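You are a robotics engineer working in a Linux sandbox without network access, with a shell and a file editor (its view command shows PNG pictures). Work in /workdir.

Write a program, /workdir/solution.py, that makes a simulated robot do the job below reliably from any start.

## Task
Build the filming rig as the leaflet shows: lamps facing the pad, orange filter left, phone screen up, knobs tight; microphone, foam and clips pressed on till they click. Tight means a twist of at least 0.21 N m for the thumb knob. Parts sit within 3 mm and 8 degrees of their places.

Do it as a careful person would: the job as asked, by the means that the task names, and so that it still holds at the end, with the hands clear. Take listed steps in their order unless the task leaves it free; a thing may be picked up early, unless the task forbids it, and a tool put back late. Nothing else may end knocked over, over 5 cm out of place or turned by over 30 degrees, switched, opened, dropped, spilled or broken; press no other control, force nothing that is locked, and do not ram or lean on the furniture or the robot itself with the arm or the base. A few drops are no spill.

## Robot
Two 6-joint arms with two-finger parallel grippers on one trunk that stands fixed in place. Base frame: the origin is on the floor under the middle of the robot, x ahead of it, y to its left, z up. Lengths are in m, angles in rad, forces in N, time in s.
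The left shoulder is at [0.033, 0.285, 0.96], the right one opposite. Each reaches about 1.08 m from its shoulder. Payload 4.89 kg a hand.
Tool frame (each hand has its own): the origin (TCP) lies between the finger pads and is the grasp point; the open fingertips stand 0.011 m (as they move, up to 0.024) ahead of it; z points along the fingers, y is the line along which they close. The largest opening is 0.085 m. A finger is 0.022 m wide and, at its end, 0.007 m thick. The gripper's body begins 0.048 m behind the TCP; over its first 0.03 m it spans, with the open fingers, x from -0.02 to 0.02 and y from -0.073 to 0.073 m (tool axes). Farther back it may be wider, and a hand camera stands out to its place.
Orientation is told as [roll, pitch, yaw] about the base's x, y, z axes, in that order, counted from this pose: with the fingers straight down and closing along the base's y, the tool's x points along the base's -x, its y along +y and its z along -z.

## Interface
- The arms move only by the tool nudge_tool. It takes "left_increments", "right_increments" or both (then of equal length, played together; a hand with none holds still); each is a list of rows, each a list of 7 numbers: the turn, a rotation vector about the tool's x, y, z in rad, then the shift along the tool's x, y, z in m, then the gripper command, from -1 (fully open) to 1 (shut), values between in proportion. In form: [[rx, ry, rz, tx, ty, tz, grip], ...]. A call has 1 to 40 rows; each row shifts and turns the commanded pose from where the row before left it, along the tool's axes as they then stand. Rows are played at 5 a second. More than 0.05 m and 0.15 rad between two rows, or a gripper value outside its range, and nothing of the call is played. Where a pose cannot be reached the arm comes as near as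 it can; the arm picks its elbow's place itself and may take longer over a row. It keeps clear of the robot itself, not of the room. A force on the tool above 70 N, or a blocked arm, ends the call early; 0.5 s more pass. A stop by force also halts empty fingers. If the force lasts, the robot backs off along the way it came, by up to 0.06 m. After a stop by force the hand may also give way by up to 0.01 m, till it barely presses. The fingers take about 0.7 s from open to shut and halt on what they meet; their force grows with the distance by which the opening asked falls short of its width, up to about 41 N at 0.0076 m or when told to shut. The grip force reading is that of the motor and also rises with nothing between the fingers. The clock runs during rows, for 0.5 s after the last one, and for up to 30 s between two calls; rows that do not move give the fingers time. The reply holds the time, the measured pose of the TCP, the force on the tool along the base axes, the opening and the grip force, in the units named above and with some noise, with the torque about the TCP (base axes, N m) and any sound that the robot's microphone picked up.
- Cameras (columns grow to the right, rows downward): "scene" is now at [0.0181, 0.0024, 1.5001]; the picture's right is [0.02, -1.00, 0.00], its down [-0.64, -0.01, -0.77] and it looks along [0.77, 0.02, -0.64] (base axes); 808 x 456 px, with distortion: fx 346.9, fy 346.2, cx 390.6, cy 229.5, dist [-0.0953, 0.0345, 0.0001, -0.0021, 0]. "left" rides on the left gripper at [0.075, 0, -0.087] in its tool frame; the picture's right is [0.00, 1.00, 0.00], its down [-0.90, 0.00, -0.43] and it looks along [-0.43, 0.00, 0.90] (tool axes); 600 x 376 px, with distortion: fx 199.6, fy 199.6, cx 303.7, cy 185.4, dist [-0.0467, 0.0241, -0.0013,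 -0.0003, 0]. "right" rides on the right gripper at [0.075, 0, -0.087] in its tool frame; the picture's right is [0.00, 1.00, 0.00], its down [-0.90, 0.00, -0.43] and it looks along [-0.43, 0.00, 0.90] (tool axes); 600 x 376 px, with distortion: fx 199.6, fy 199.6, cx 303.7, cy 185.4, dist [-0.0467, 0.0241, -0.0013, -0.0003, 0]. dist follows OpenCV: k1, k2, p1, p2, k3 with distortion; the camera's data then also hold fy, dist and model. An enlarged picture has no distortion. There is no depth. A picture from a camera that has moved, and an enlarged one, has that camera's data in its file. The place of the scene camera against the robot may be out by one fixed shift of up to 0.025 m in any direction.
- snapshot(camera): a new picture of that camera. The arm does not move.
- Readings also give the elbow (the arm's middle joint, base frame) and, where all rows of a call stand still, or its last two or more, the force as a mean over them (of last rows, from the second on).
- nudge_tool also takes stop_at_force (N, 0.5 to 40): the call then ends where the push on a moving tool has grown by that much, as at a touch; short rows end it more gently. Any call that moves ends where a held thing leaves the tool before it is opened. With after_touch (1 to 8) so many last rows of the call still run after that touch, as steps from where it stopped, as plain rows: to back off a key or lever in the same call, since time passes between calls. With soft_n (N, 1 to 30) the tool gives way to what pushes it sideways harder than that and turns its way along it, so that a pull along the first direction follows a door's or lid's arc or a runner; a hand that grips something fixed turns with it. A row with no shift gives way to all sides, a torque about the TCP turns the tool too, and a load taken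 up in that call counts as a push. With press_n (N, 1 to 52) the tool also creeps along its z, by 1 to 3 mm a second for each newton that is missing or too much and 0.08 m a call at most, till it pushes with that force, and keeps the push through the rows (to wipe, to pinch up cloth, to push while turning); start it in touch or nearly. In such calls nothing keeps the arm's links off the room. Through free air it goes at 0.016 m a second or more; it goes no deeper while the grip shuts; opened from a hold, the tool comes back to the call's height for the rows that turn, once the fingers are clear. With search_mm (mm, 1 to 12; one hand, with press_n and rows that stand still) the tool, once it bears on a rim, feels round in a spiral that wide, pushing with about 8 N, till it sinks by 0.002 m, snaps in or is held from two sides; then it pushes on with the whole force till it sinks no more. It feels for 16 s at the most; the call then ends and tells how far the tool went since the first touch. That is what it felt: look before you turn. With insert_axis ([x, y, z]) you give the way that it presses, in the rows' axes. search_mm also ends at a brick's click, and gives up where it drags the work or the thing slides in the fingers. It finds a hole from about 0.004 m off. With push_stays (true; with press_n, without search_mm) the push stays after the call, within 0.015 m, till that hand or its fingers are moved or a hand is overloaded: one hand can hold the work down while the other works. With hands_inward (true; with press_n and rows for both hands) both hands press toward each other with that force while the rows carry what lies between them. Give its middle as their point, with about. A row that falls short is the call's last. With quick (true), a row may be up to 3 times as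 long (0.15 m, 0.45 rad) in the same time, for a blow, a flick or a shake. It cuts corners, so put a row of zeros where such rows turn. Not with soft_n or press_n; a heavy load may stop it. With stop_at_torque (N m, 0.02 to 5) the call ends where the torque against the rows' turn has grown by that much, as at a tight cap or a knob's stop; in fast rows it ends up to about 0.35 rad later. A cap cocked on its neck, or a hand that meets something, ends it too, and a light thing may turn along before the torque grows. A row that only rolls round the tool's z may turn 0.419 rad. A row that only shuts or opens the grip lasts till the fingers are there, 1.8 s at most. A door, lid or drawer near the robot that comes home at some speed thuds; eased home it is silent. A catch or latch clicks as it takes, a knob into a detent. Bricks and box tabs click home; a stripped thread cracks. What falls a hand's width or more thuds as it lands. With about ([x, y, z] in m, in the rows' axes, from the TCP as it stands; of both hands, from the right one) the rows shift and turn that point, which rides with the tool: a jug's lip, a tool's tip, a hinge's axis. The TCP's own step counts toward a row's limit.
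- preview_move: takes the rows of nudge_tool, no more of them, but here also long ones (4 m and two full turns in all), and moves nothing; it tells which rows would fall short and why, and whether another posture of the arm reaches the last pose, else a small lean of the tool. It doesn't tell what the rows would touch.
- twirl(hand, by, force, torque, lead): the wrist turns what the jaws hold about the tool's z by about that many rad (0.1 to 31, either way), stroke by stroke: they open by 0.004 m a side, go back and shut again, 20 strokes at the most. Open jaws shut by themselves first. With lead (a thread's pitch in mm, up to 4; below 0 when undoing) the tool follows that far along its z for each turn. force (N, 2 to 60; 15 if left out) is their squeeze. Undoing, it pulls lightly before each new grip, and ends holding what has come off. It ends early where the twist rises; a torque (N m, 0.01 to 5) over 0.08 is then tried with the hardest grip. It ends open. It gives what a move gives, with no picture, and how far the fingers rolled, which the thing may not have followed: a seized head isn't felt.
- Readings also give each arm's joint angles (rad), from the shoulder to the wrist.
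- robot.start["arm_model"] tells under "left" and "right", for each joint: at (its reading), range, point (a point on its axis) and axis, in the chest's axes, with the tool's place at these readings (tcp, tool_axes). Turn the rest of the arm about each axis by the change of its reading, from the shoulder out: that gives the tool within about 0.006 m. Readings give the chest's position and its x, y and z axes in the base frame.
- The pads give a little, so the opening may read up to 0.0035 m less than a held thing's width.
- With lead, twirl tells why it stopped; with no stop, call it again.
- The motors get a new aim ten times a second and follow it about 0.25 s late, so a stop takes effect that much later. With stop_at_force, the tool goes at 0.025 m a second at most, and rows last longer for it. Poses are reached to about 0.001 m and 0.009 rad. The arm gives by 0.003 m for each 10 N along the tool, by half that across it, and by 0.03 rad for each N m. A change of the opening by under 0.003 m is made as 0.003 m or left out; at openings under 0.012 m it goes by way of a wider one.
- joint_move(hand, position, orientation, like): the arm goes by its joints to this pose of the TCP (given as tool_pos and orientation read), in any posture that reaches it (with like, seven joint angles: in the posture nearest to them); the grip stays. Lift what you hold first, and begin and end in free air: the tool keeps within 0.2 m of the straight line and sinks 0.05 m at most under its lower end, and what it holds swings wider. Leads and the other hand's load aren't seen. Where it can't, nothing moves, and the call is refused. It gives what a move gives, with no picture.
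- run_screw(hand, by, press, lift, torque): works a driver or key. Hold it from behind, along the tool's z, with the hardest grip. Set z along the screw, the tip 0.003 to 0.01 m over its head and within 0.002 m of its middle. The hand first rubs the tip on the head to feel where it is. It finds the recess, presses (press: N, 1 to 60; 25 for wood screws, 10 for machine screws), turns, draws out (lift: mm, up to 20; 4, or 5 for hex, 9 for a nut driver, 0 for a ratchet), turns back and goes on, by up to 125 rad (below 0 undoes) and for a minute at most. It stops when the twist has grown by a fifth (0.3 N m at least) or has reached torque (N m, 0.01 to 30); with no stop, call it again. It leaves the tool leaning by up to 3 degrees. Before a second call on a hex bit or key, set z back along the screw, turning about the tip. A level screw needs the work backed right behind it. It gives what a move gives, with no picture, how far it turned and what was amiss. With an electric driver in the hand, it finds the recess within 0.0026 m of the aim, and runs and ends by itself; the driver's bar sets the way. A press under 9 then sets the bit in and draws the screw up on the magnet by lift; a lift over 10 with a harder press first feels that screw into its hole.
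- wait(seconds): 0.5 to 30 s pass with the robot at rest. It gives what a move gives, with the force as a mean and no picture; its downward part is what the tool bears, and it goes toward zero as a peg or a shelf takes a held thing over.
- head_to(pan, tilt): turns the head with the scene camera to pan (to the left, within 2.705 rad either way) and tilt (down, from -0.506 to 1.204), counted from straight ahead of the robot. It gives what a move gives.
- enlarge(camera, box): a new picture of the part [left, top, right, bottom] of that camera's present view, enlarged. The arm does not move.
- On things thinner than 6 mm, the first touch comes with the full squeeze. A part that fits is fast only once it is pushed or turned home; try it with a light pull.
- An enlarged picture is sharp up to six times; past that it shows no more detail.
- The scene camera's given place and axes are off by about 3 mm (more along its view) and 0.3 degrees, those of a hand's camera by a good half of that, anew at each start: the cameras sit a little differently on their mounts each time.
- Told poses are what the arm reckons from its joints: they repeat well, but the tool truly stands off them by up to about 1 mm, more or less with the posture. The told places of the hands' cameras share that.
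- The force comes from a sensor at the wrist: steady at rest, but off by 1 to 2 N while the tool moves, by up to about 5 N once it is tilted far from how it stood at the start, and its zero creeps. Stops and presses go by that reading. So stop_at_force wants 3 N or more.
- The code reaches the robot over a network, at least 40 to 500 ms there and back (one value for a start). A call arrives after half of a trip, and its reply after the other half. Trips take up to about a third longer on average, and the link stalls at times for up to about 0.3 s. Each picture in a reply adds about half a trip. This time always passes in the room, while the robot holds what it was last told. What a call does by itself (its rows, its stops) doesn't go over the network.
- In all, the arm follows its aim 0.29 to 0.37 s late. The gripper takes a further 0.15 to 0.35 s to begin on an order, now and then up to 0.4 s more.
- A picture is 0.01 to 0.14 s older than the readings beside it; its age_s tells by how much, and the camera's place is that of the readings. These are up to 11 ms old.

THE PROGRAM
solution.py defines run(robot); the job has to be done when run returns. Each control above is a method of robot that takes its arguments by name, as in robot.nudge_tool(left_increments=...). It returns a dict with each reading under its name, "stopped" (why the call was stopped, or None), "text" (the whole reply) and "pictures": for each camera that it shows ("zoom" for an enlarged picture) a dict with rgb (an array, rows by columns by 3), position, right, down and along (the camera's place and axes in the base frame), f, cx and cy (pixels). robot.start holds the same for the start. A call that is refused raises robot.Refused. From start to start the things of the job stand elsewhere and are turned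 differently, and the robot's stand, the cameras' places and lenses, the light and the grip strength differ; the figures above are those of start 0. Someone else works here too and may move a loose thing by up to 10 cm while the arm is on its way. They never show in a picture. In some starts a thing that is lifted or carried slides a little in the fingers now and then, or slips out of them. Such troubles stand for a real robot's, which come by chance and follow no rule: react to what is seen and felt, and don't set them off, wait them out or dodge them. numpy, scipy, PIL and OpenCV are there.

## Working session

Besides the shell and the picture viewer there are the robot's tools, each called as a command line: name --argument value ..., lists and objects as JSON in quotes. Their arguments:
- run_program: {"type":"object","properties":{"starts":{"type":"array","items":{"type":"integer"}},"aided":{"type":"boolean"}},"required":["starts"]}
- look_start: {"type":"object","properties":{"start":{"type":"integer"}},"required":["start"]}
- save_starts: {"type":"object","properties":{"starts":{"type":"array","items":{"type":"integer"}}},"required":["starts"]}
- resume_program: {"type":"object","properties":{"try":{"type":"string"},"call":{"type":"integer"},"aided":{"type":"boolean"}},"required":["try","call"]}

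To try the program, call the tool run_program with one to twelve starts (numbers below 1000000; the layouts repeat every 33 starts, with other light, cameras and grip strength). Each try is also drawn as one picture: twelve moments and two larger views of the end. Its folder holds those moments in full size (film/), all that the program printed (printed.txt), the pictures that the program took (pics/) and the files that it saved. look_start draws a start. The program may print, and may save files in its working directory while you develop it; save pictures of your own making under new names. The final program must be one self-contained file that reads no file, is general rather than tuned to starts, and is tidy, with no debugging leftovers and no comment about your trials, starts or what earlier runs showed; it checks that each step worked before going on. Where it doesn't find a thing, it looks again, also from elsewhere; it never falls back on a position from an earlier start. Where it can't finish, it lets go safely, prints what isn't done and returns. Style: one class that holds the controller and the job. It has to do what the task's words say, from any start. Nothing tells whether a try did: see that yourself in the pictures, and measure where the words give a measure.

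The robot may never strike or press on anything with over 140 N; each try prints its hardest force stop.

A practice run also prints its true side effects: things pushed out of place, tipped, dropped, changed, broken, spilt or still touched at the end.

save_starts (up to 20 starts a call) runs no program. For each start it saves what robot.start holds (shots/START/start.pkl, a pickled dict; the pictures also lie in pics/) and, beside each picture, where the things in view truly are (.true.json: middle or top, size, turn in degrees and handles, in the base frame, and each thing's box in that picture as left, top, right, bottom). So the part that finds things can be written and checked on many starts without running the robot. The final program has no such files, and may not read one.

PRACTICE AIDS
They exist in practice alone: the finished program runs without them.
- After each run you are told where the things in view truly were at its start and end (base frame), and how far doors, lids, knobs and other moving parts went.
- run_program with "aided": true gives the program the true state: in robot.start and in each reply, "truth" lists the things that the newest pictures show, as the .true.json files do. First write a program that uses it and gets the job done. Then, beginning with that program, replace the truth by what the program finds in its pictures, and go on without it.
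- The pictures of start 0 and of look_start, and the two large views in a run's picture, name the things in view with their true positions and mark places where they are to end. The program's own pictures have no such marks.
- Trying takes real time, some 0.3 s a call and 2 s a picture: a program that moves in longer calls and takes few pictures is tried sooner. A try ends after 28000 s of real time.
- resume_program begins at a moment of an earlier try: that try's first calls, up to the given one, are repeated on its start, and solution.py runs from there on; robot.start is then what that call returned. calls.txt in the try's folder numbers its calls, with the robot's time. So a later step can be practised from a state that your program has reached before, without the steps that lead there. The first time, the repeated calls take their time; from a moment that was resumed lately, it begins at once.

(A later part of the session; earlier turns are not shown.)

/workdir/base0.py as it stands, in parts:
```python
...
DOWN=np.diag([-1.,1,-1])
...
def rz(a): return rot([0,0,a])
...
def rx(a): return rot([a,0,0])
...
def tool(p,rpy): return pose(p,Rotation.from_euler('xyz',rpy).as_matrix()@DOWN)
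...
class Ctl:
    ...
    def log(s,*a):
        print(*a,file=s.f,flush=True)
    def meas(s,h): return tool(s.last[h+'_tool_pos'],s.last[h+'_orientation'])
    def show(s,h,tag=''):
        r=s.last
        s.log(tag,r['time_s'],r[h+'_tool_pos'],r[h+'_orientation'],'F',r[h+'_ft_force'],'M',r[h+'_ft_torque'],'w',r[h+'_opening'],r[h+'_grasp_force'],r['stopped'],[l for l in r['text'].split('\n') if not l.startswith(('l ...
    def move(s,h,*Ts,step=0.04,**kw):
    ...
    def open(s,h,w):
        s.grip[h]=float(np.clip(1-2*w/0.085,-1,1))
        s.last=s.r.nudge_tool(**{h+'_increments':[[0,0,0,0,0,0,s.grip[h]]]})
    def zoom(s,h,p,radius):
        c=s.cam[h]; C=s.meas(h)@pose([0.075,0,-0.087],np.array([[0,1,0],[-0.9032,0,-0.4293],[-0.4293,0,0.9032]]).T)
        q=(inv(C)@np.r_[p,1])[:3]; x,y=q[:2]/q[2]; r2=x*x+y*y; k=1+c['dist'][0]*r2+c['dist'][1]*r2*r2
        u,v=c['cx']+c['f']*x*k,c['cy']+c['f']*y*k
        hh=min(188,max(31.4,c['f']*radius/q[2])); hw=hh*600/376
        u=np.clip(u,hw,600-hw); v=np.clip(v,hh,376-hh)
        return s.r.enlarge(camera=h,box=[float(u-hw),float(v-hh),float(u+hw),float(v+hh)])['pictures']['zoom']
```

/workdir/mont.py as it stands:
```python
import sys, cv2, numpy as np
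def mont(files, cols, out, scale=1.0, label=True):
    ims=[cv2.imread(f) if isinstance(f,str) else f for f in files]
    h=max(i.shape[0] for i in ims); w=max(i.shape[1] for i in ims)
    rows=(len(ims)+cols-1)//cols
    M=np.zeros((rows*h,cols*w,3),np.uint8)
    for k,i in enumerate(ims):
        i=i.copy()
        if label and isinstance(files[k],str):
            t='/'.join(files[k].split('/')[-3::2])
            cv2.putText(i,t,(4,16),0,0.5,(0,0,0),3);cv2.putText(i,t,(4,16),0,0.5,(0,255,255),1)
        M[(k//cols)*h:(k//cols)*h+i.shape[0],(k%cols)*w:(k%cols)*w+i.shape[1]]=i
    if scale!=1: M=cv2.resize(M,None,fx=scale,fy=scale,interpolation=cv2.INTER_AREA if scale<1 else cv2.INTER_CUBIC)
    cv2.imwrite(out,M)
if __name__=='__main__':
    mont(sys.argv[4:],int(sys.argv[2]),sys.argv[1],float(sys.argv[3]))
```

View /workdir/tmp/a.png

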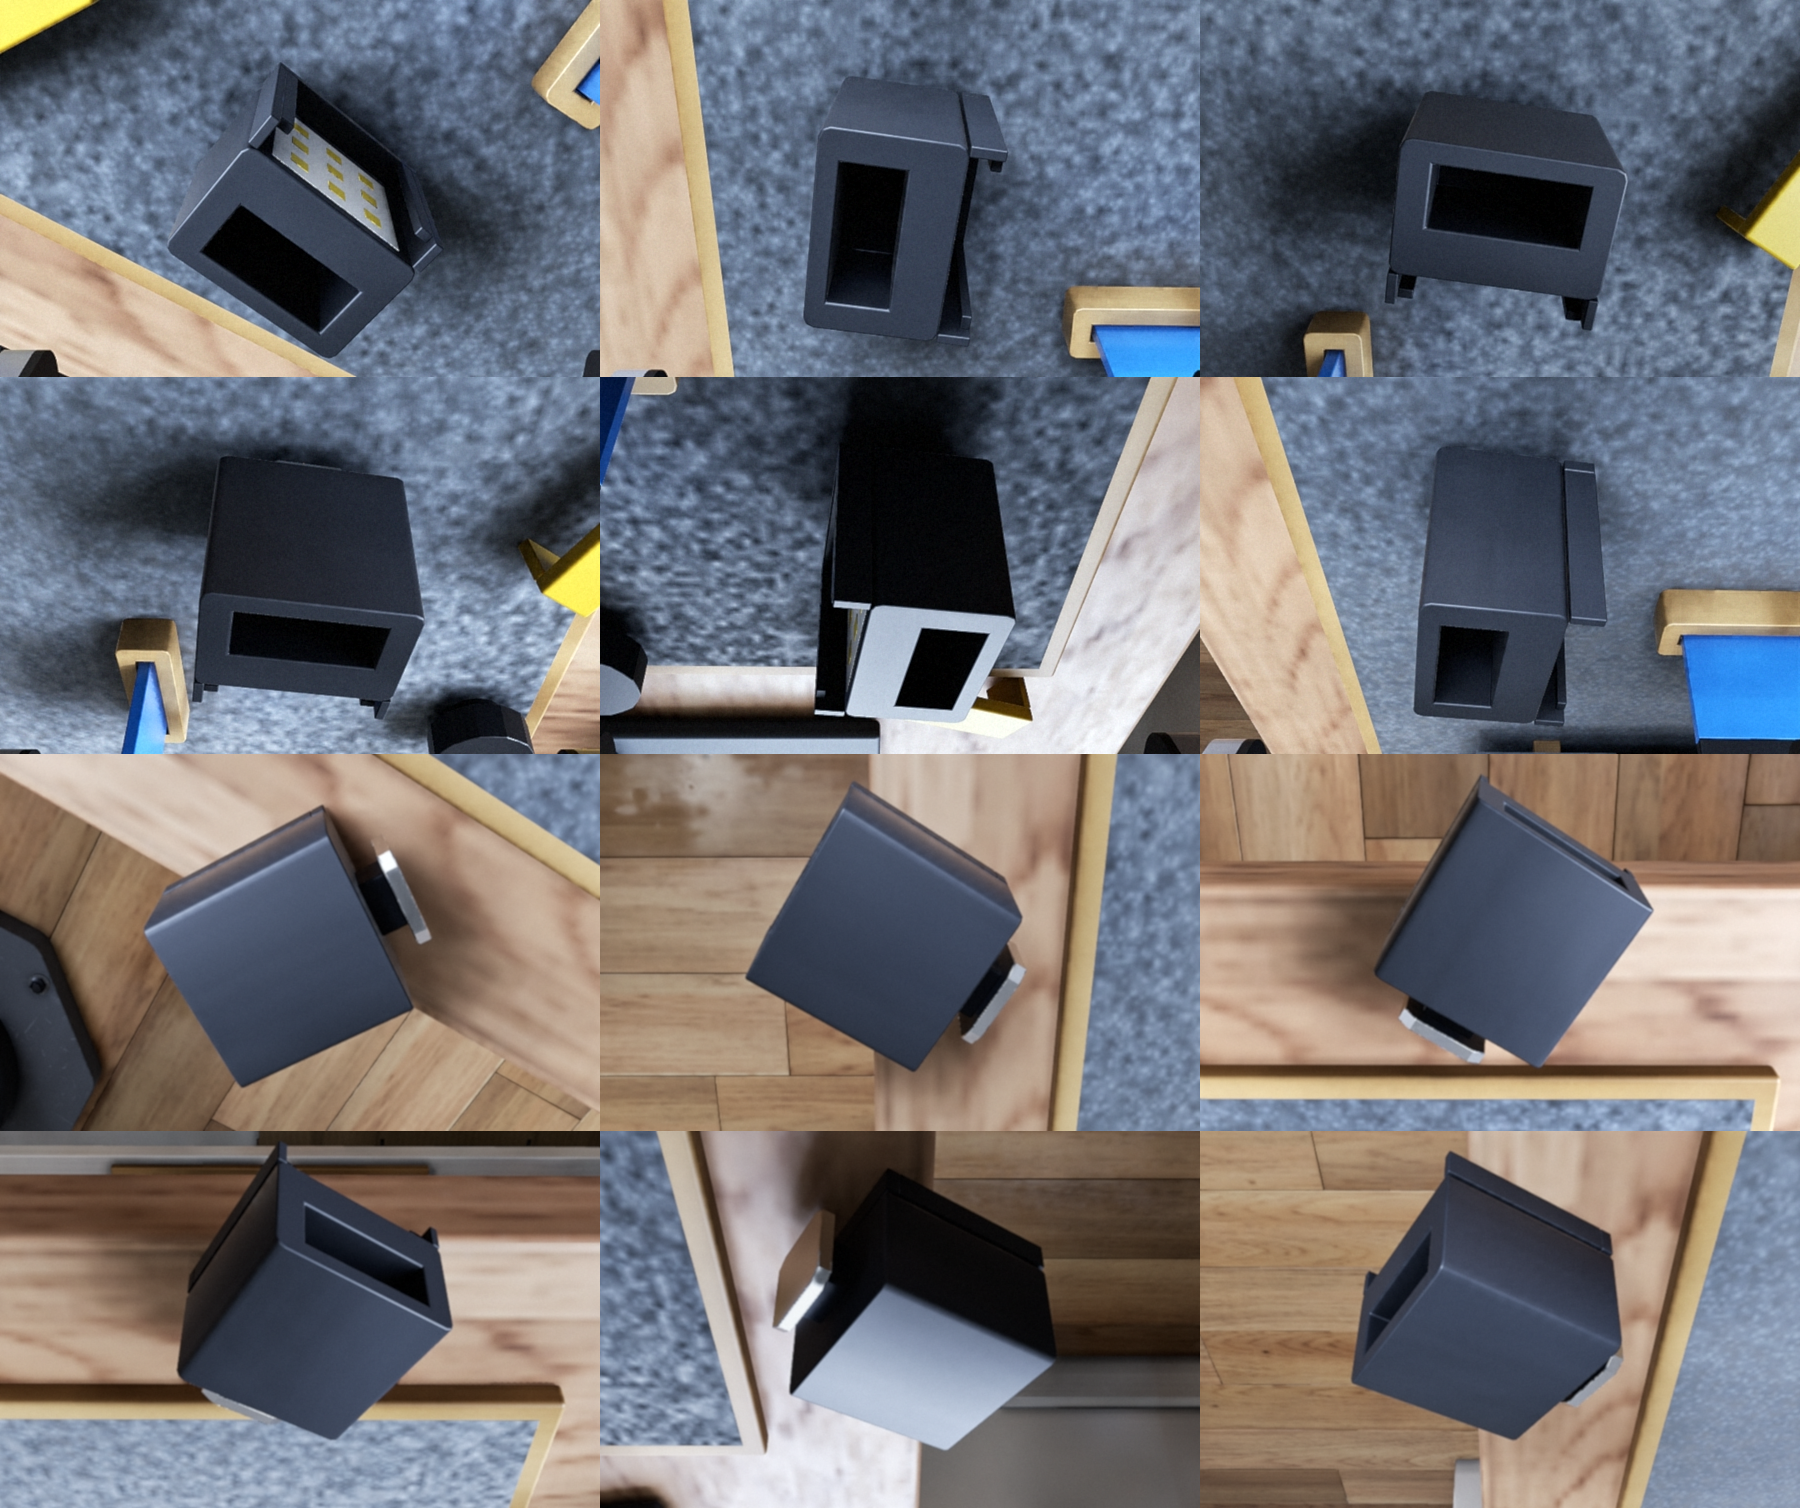

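View /workdir/tmp/b.png

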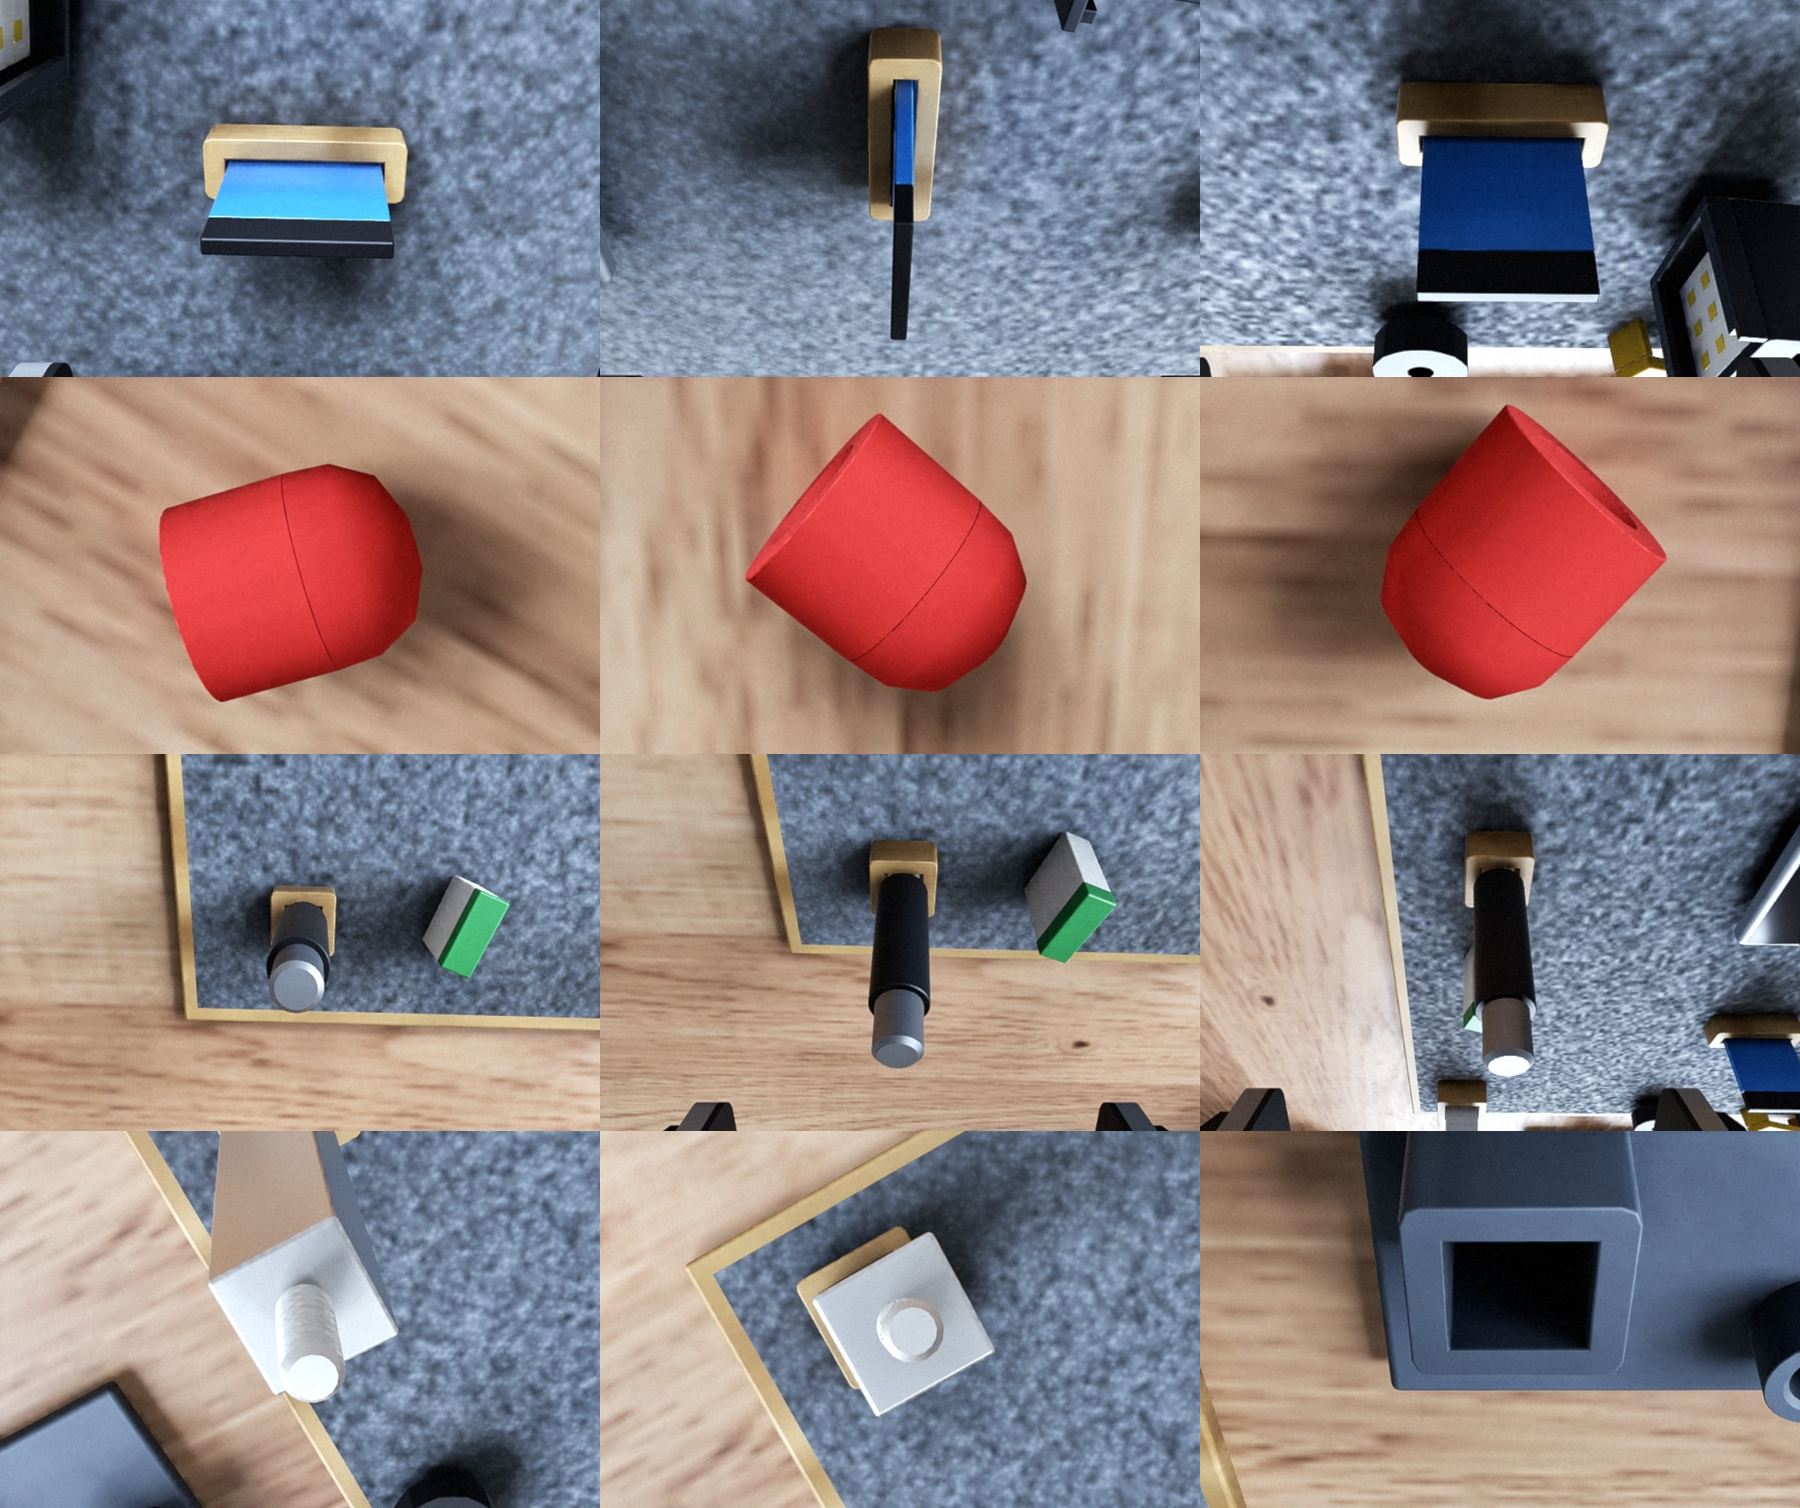

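run_program --starts '[2,7,0]'

```text
start 2: the program ran to its end; ended at 305 s after 171 calls; force stops 0; side effects: none; picture: runs/008_start2/film.png
truly, at the start (base frame, m): rig base middle [0.763, 0.069, 0.76], turned -89.0 degrees; linen stage pad middle [0.877, 0.378, 0.754], turned -89.0 degrees; shoe lamp middle [0.663, 0.308, 0.772], turned -12.0 degrees; lamp battery middle [0.619, 0.402, 0.759], turned -123.0 degrees; orange lamp filter middle [0.753, 0.363, 0.774], turned -91.0 degrees; rig upright middle [0.907, 0.276, 0.834], turned -91.0 degrees; shoe lamp middle [0.679, -0.188, 0.772], turned -7.0 degrees; lamp battery middle [0.887, -0.278, 0.767], turned -111.0 degrees; blue lamp filter middle [0.745, -0.23, 0.774], turned -90.0 degrees; rig upright middle [0.9, -0.145, 0.834], turned -90.0 degrees; phone bridge middle [0.79, 0.477, 0.764], turned -1.0 degrees; phone middle [0.73, -0.335, 0.76], turned 0.0 degrees; microphone middle [0.89, -0.335, 0.792], turned -90.0 degrees; foam windshield middle [0.797, -0.437, 0.755], turned -131.0 degrees; thumb knob middle [0.829, 0.287, 0.757], turned 62.0 degrees; phone clip middle [0.926, 0.232, 0.753], turned -90.0 degrees
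truly, at the end (base frame, m): rig base middle [0.763, 0.069, 0.76], turned -89.0 degrees; linen stage pad middle [0.877, 0.378, 0.754], turned -89.0 degrees; shoe lamp middle [0.663, 0.308, 0.772], turned -12.0 degrees; lamp battery middle [0.619, 0.402, 0.759], turned -123.0 degrees; orange lamp filter middle [0.753, 0.363, 0.774], turned -91.0 degrees; rig upright middle [0.907, 0.276, 0.834], turned -91.0 degrees; shoe lamp middle [0.679, -0.188, 0.772], turned -7.0 degrees; lamp battery middle [0.887, -0.278, 0.767], turned -111.0 degrees; blue lamp filter middle [0.745, -0.23, 0.774], turned -90.0 degrees; rig upright middle [0.9, -0.145, 0.834], turned -90.0 degrees; phone bridge middle [0.79, 0.477, 0.764], turned -1.0 degrees; phone middle [0.73, -0.335, 0.76], turned 0.0 degrees; microphone middle [0.89, -0.335, 0.792], turned -90.0 degrees; foam windshield middle [0.797, -0.437, 0.755], turned -131.0 degrees; thumb knob middle [0.829, 0.287, 0.757], turned 62.0 degrees; phone clip middle [0.926, 0.232, 0.753], turned -90.0 degrees

start 7: the program ran to its end; ended at 146 s after 83 calls; force stops 0; side effects: none; picture: runs/008_start7/film.png
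truly, at the start (base frame, m): rig base middle [0.781, -0.012, 0.76], turned -169.0 degrees; linen stage pad middle [0.869, 0.326, 0.754], turned -91.0 degrees; shoe lamp middle [0.61, 0.166, 0.76], turned 128.0 degrees; lamp battery middle [0.729, 0.147, 0.753], turned -176.0 degrees; orange lamp filter middle [0.756, 0.314, 0.774], turned -87.0 degrees; rig upright middle [0.915, 0.236, 0.834], turned -87.0 degrees; shoe lamp middle [0.587, -0.224, 0.756], turned 18.0 degrees; lamp battery middle [0.851, -0.459, 0.745], turned 95.0 degrees; blue lamp filter middle [0.745, -0.28, 0.774], turned -90.0 degrees; rig upright middle [0.9, -0.195, 0.834], turned -90.0 degrees; phone bridge middle [0.864, 0.425, 0.754], turned -4.0 degrees; phone middle [0.73, -0.385, 0.76], turned 0.0 degrees; microphone middle [0.89, -0.385, 0.792], turned -90.0 degrees; foam windshield middle [0.881, -0.335, 0.765], turned -29.0 degrees; thumb knob middle [0.665, 0.262, 0.757], turned 150.0 degrees; phone clip middle [0.788, 0.224, 0.757], turned -133.0 degrees
truly, at the end (base frame, m): rig base middle [0.781, -0.012, 0.76], turned -169.0 degrees; linen stage pad middle [0.869, 0.326, 0.754], turned -91.0 degrees; shoe lamp middle [0.61, 0.166, 0.76], turned 128.0 degrees; lamp battery middle [0.729, 0.147, 0.753], turned -176.0 degrees; orange lamp filter middle [0.756, 0.314, 0.774], turned -87.0 degrees; rig upright middle [0.915, 0.236, 0.834], turned -87.0 degrees; shoe lamp middle [0.587, -0.224, 0.756], turned 18.0 degrees; lamp battery middle [0.851, -0.459, 0.745], turned 95.0 degrees; blue lamp filter middle [0.745, -0.28, 0.774], turned -90.0 degrees; rig upright middle [0.9, -0.195, 0.834], turned -90.0 degrees; phone bridge middle [0.864, 0.425, 0.754], turned -4.0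 degrees; phone middle [0.73, -0.385, 0.76], turned 0.0 degrees; microphone middle [0.89, -0.385, 0.792], turned -90.0 degrees; foam windshield middle [0.881, -0.335, 0.765], turned -29.0 degrees; thumb knob middle [0.665, 0.262, 0.757], turned 150.0 degrees; phone clip middle [0.788, 0.224, 0.757], turned -133.0 degrees

start 0: the program ran to its end; ended at 54 s after 29 calls; force stops 0; side effects: none; picture: runs/008_start0/film.png
truly, at the start (base frame, m): rig base middle [0.824, 0.054, 0.76], turned -90.0 degrees; linen stage pad middle [0.934, 0.349, 0.754], turned -3.0 degrees; shoe lamp middle [0.675, 0.228, 0.772], turned 144.0 degrees; lamp battery middle [0.69, 0.316, 0.767], turned 59.0 degrees; orange lamp filter middle [0.795, 0.348, 0.774], turned -91.0 degrees; rig upright middle [0.949, 0.261, 0.834], turned -91.0 degrees; shoe lamp middle [0.722, -0.174, 0.772], turned 73.0 degrees; lamp battery middle [0.844, -0.424, 0.745], turned 82.0 degrees; blue lamp filter middle [0.795, -0.23, 0.774], turned -90.0 degrees; rig upright middle [0.95, -0.145, 0.834], turned -90.0 degrees; phone bridge middle [0.831, 0.462, 0.764], turned -1.0 degrees; phone middle [0.78, -0.335, 0.76], turned 0.0 degrees; microphone middle [0.94, -0.335, 0.792], turned -90.0 degrees; foam windshield middle [0.94, -0.245, 0.765], turned -90.0 degrees; thumb knob middle [0.748, 0.266, 0.757], turned -173.0 degrees; phone clip middle [0.811, 0.206, 0.752], turned 79.0 degrees
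truly, at the end (base frame, m): rig base middle [0.824, 0.054, 0.76], turned -90.0 degrees; linen stage pad middle [0.934, 0.349, 0.754], turned -3.0 degrees; shoe lamp middle [0.675, 0.228, 0.772], turned 144.0 degrees; lamp battery middle [0.69, 0.316, 0.767], turned 59.0 degrees; orange lamp filter middle [0.795, 0.348, 0.774], turned -91.0 degrees; rig upright middle [0.949, 0.261, 0.834], turned -91.0 degrees; shoe lamp middle [0.722, -0.174, 0.772], turned 73.0 degrees; lamp battery middle [0.844, -0.424, 0.745], turned 82.0 degrees; blue lamp filter middle [0.795, -0.23, 0.774], turned -90.0 degrees; rig upright middle [0.95, -0.145, 0.834], turned -90.0 degrees; phone bridge middle [0.831, 0.462, 0.764], turned -1.0 degrees; phone middle [0.78, -0.335, 0.76], turned 0.0 degrees; microphone middle [0.94, -0.335, 0.792], turned -90.0 degrees; foam windshield middle [0.94, -0.245, 0.765], turned -90.0 degrees; thumb knob middle [0.748, 0.266, 0.757], turned -173.0 degrees; phone clip middle [0.811, 0.206, 0.752], turned 79.0 degrees
```

```bash
cd /workdir; grep -hE "STOP|SHORT" runs/008*/log.txt; python3 - <<'EOF'
import pickle,cv2
from mont import mont
d=pickle.load(open('tmp/close2r.pkl','rb')); d.update(pickle.load(open('tmp/close2.pkl','rb')))
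e=pickle.load(open('tmp/close7r.pkl','rb')); e.update(pickle.load(open('tmp/close7.pkl','rb')))
z=pickle.load(open('tmp/close0.pkl','rb'))
pickle.dump({2:d,7:e,0:z},open('tmp/close.pkl','wb'))
print({k:len(v) for x in (d,e,z) for k,v in x.items()})
g=lambda d,n,ks:[d[n][k]['rgb'][...,::-1] for k in ks]
mont(g(d,'bridge',[1,2,7])+g(d,'bridgeA',[1,5,7])+g(d,'bridgeB',[1,7,8])+g(z,'clipU',[1,2,7]),3,'tmp/a.png')
mont(g(e,'lampB',[0,2,5])+g(e,'clip',[1,2,7])+g(d,'knob',[2,5])+g(d,'phone',[7])+g(d,'pad',[2])+g(d,'ring',[2,5]),3,'tmp/b.png')
EOF
```

```text
SHORT 304.7 [0.8982, 0.3819, 0.9674] [-0.005, 0.002, 0.014] F [-0.6, 0.1, 0.6] M [-0.02, -0.08, -0.01] w 0.0853 0.1 None []
{'shoeR': 9, 'sockR': 9, 'ring': 8, 'base': 7, 'lamp': 9, 'filter': 9, 'foam': 9, 'mic': 9, 'phone': 9, 'stud': 5, 'uprt': 5, 'shoeL': 9, 'bat': 9, 'bridge': 9, 'bridgeA': 9, 'bridgeB': 9, 'knob': 9, 'pad': 9, 'lampA': 9, 'lampB': 9, 'clip': 9, 'clipU': 9}
```

View /workdir/tmp/a.png

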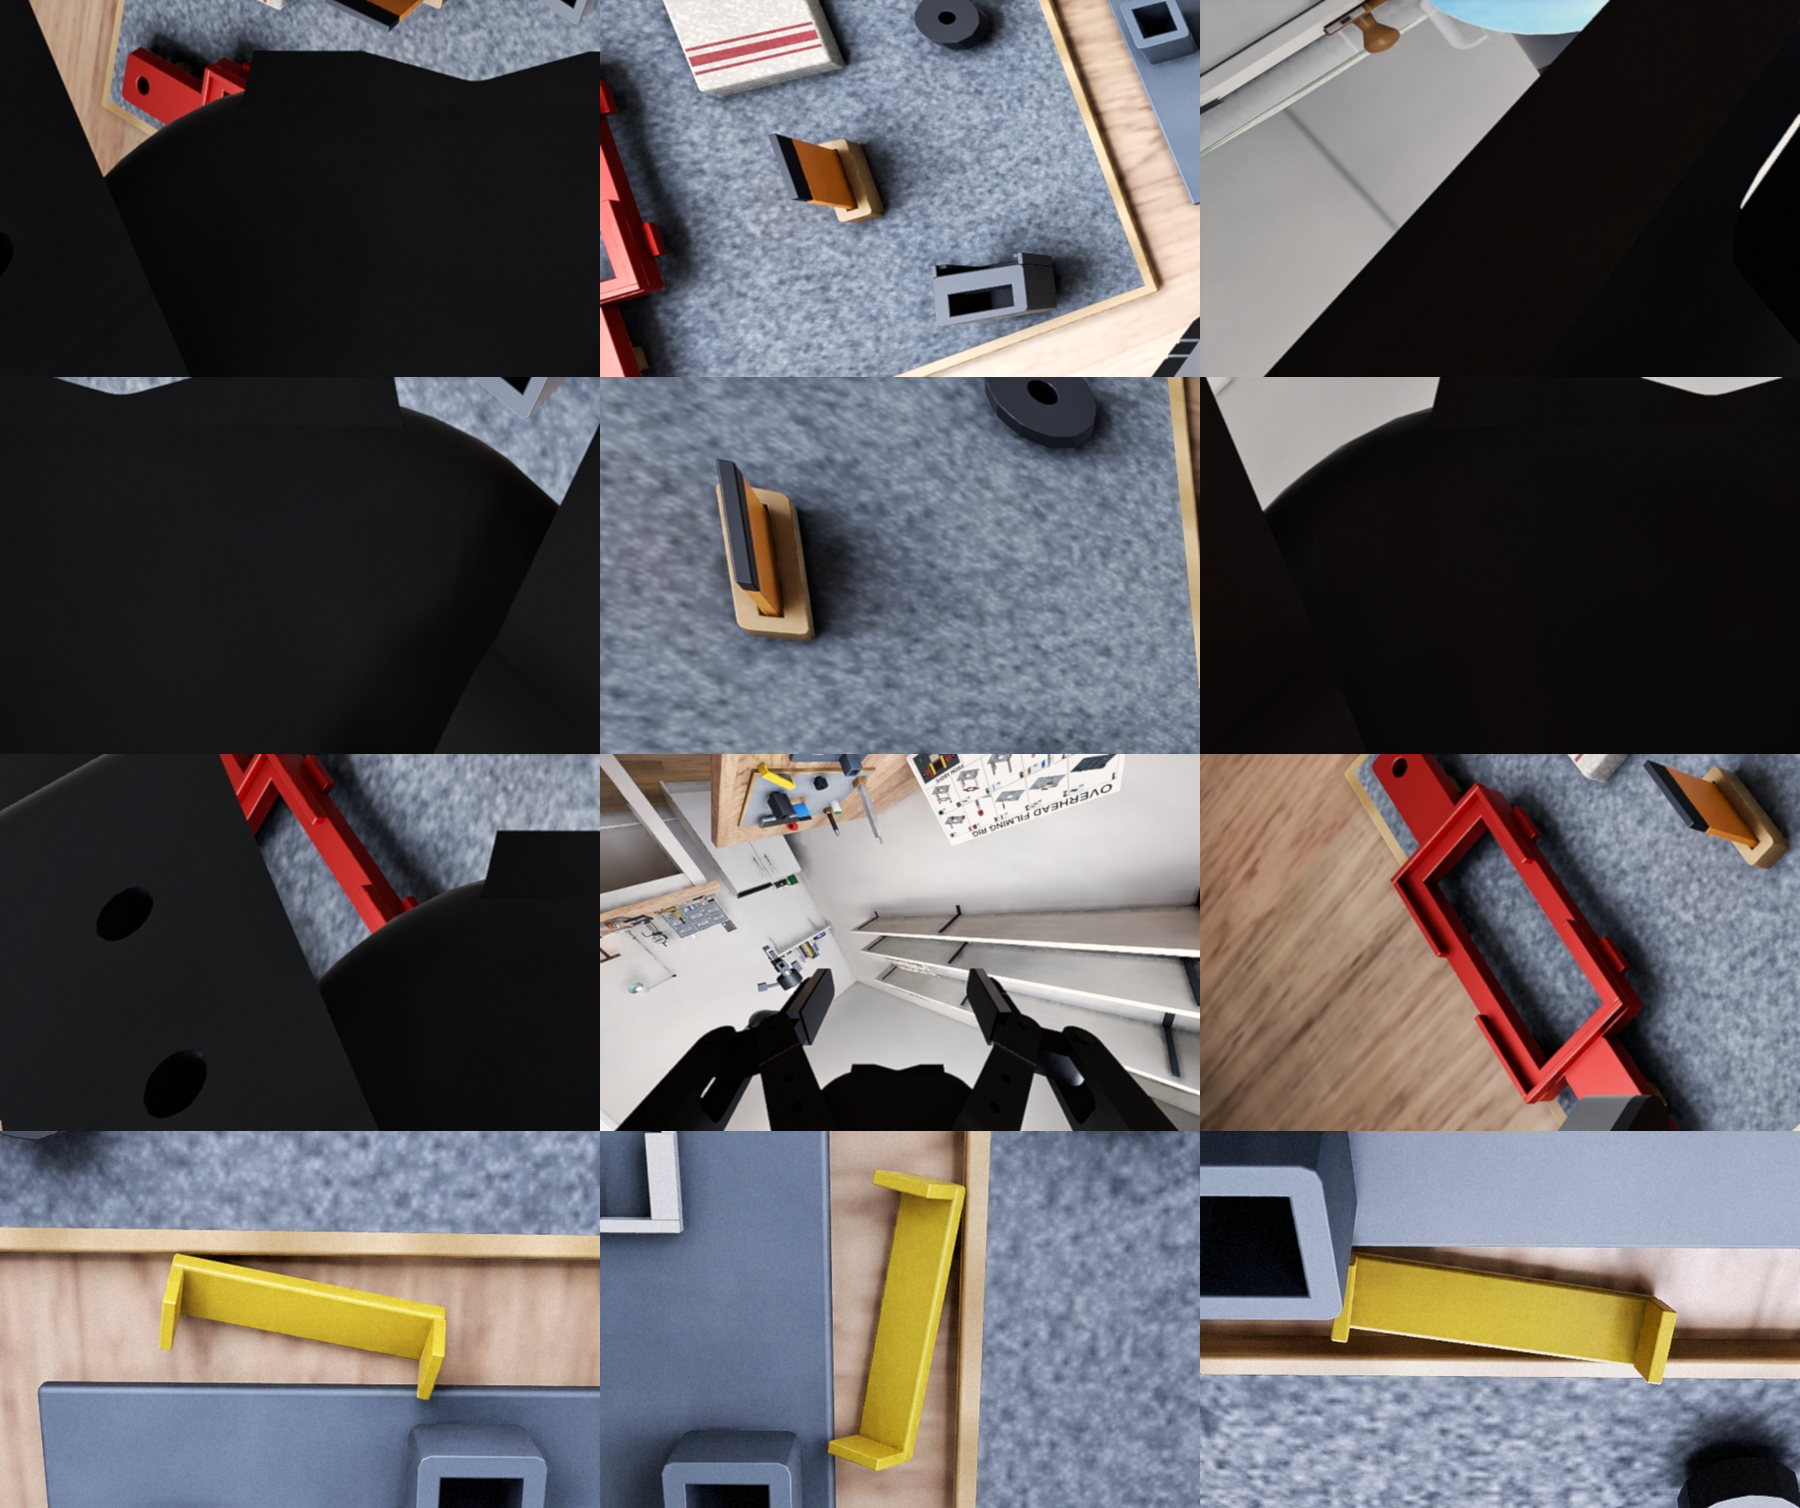

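View /workdir/tmp/b.png

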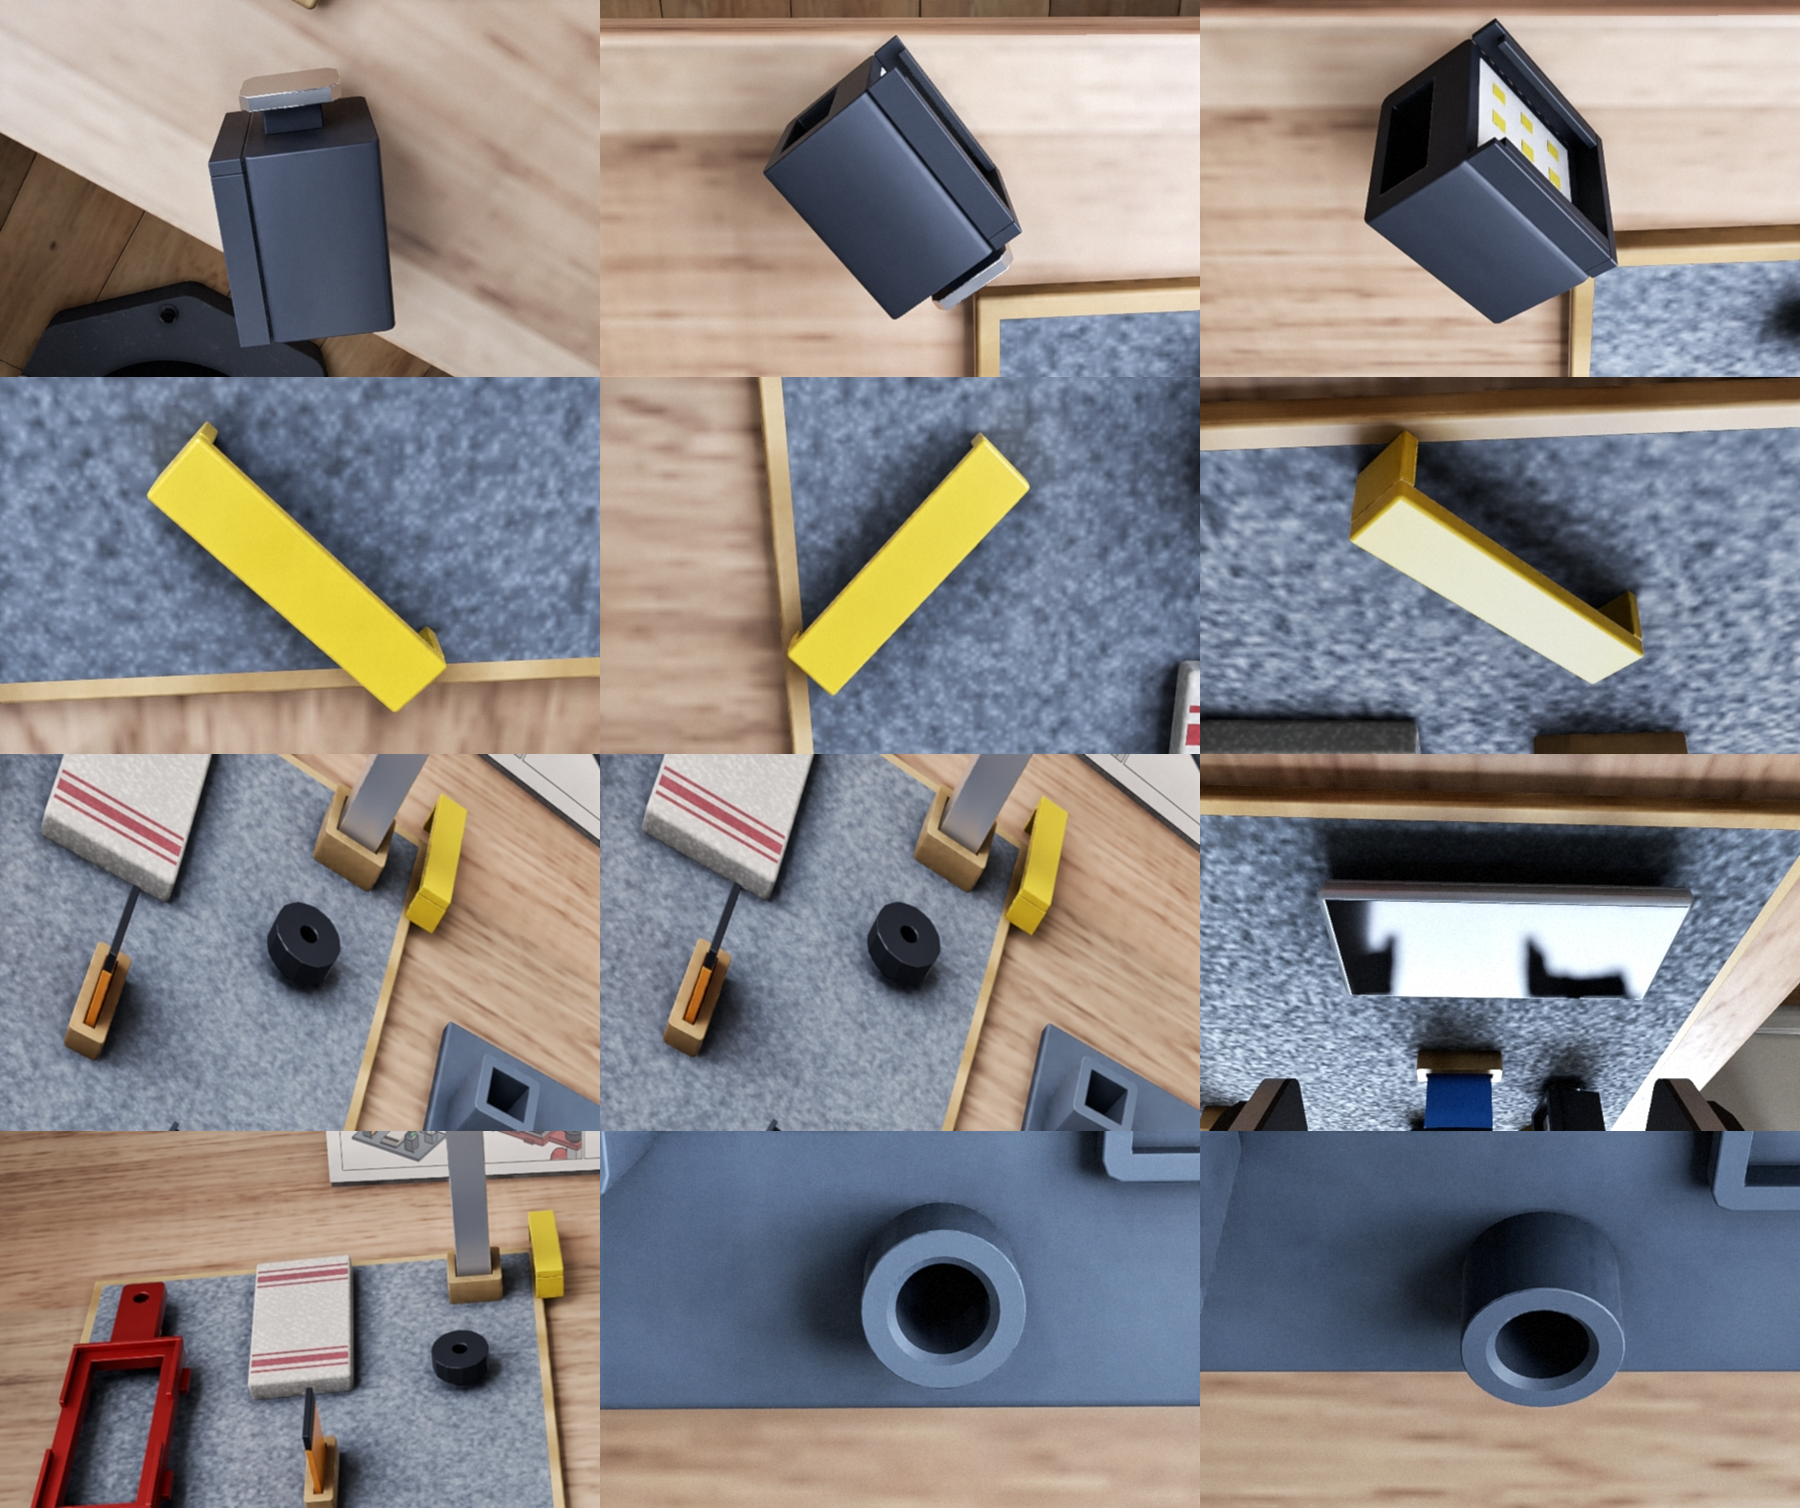

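```bash
cd /workdir; cat > util.py <<'EOF'
import json,cv2,glob,numpy as np
def loadpic(f):
    d=json.load(open(f[:-4]+'.json')); d={k:(np.array(v) if isinstance(v,list) else v) for k,v in d.items()}
    d['rgb']=np.ascontiguousarray(cv2.imread(f)[...,::-1]); return d
EOF
python3 - <<'EOF'
import pickle,cv2,glob
from mont import mont
from util import *
fs=sorted(glob.glob('runs/008_start2/pics/*zoom.png'))
names=[l.split()[0] for l in open('runs/008_start2/log.txt') if not l.startswith(('SHORT','STOP'))]
C=pickle.load(open('tmp/close.pkl','rb'))
for n in set(names): C[2][n]=[]
for n,f in zip(names,fs):
    p=loadpic(f); p['hand']='left'; C[2][n].append(p)
pickle.dump(C,open('tmp/close.pkl','wb'))
d=C[2];print({k:len(v) for k,v in d.items()})
g=lambda d,n,ks:[d[n][k]['rgb'][...,::-1] for k in ks]
mont(g(d,'bridge',[1,8])+g(d,'bridgeA',[2,8])+g(d,'bridgeB',[1,5,8])+g(d,'knob',[2,5]),3,'tmp/a.png')
EOF
cat > solution.py <<'EOF'
import sys,os; sys.path.insert(0,'/workdir')
from base0 import *
import pickle
def B(x,y,z=0.0): return np.array([0.763,0.069,0.74])+rz(np.radians(-89))@np.array([x,y,z])
def run(robot):
    c=Ctl(robot); out=[]
    # gripper portraits
    c.move('right',tool([0.6,-0.08,1.0],[0,0,0]))
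    R=rx(-np.pi/2+0.45)@rz(-np.pi/2)@DOWN
    c.last=robot.joint_move(hand='left',position=[0.6,0.13,1.09],orientation=[float(v) for v in Rotation.from_matrix(R@DOWN).as_euler('xyz')]); c.cmd['left']=c.meas('left'); c.show('left')
    for yaw,w in [(0,0.085),(np.pi/2,0.085),(np.pi/2,0.05),(np.pi/2,0.02),(np.pi/2,0.0),(-np.pi/2,0.03),(0,0.03)]:
        c.move('right',tool([0.6,-0.08,1.0],[0,0,yaw])); c.open('right',w); c.last=robot.wait(seconds=0.5)
        p=c.zoom('left',[0.6,-0.08,1.06],0.1); p['T']=c.meas('right'); p['w']=c.last['right_opening']; out.append(p)
    pickle.dump(out,open('/workdir/tmp/grip.pkl','wb'))
    c.last=robot.joint_move(hand='left',position=[0.5,0.45,1.1],orientation=[0,0,0]); c.cmd['left']=c.meas('left')
    h='right'
    c.open(h,0.06)
    c.move(h,tool(B(0.112,0.045,0.2),[0,0,0.017]),tool(B(0.112,0.045,0.036),[0,0,0.017]));c.show(h,'down')
    c.open(h,0);c.last=robot.wait(seconds=0.5);c.show(h,'grip')
    for dz in [0.002,0.005,0.01,0.02]:
        c.move(h,tool(B(0.112,0.045,0.036+dz),[0,0,0.017]));c.last=robot.wait(seconds=0.5);c.show(h,'lift')
    robot.enlarge(camera='scene',box=[320,190,455,280])
    c.move(h,tool(B(0.112,0.045,0.036),[0,0,0.017]));c.show(h,'down')
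    for i in range(1,8):
        c.move(h,tool(B(0.112,0.045-0.01*i,0.036),[0,0,0.017]));c.show(h,'drag')
    for i in range(1,8):
        c.move(h,tool(B(0.112*np.cos(.1*i)+0.045*np.sin(.1*i),-0.07+0.045*np.cos(.1*i)-0.112*np.sin(.1*i),0.036),[0,0,0.017-0.1*i]));c.show(h,'turn')
    c.open(h,0.06)
    T=c.cmd[h].copy();T[2,3]+=0.15;c.move(h,T)
    c.move(h,tool([0.5,-0.45,1.1],[0,0,0]))
    robot.enlarge(camera='scene',box=[320,190,455,280])
EOF
```

```text
{'shoeR': 9, 'sockR': 9, 'ring': 8, 'base': 7, 'lamp': 9, 'filter': 9, 'foam': 9, 'mic': 9, 'phone': 9, 'stud': 5, 'uprt': 5, 'shoeL': 9, 'bat': 9, 'bridge': 9, 'bridgeA': 9, 'bridgeB': 9, 'knob': 9, 'pad': 2}
```

run_program --starts '[2]'

```text
start 2: the program ran to its end; ended at 81 s after 63 calls; force stops 0; side effects: none; picture: runs/009_start2/film.png
truly, at the start (base frame, m): rig base middle [0.763, 0.069, 0.76], turned -89.0 degrees; linen stage pad middle [0.877, 0.378, 0.754], turned -89.0 degrees; shoe lamp middle [0.663, 0.308, 0.772], turned -12.0 degrees; lamp battery middle [0.619, 0.402, 0.759], turned -123.0 degrees; orange lamp filter middle [0.753, 0.363, 0.774], turned -91.0 degrees; rig upright middle [0.907, 0.276, 0.834], turned -91.0 degrees; shoe lamp middle [0.679, -0.188, 0.772], turned -7.0 degrees; lamp battery middle [0.887, -0.278, 0.767], turned -111.0 degrees; blue lamp filter middle [0.745, -0.23, 0.774], turned -90.0 degrees; rig upright middle [0.9, -0.145, 0.834], turned -90.0 degrees; phone bridge middle [0.79, 0.477, 0.764], turned -1.0 degrees; phone middle [0.73, -0.335, 0.76], turned 0.0 degrees; microphone middle [0.89, -0.335, 0.792], turned -90.0 degrees; foam windshield middle [0.797, -0.437, 0.755], turned -131.0 degrees; thumb knob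 middle [0.829, 0.287, 0.757], turned 62.0 degrees; phone clip middle [0.926, 0.232, 0.753], turned -90.0 degrees
truly, at the end (base frame, m): rig base middle [0.683, 0.061, 0.76], turned -120.0 degrees; linen stage pad middle [0.877, 0.378, 0.754], turned -89.0 degrees; shoe lamp middle [0.663, 0.308, 0.772], turned -12.0 degrees; lamp battery middle [0.619, 0.402, 0.759], turned -123.0 degrees; orange lamp filter middle [0.753, 0.363, 0.774], turned -91.0 degrees; rig upright middle [0.907, 0.276, 0.834], turned -91.0 degrees; shoe lamp middle [0.679, -0.188, 0.772], turned -7.0 degrees; lamp battery middle [0.887, -0.278, 0.767], turned -111.0 degrees; blue lamp filter middle [0.745, -0.23, 0.774], turned -90.0 degrees; rig upright middle [0.9, -0.145, 0.834], turned -90.0 degrees; phone bridge middle [0.79, 0.477, 0.764], turned -1.0 degrees; phone middle [0.73, -0.335, 0.76], turned 0.0 degrees; microphone middle [0.89, -0.335, 0.792], turned -90.0 degrees; foam windshield middle [0.797, -0.437, 0.755], turned -131.0 degrees; thumb knob middle [0.829, 0.287, 0.757], turned 62.0 degrees; phone clip middle [0.926, 0.232, 0.753], turned -90.0 degrees
```

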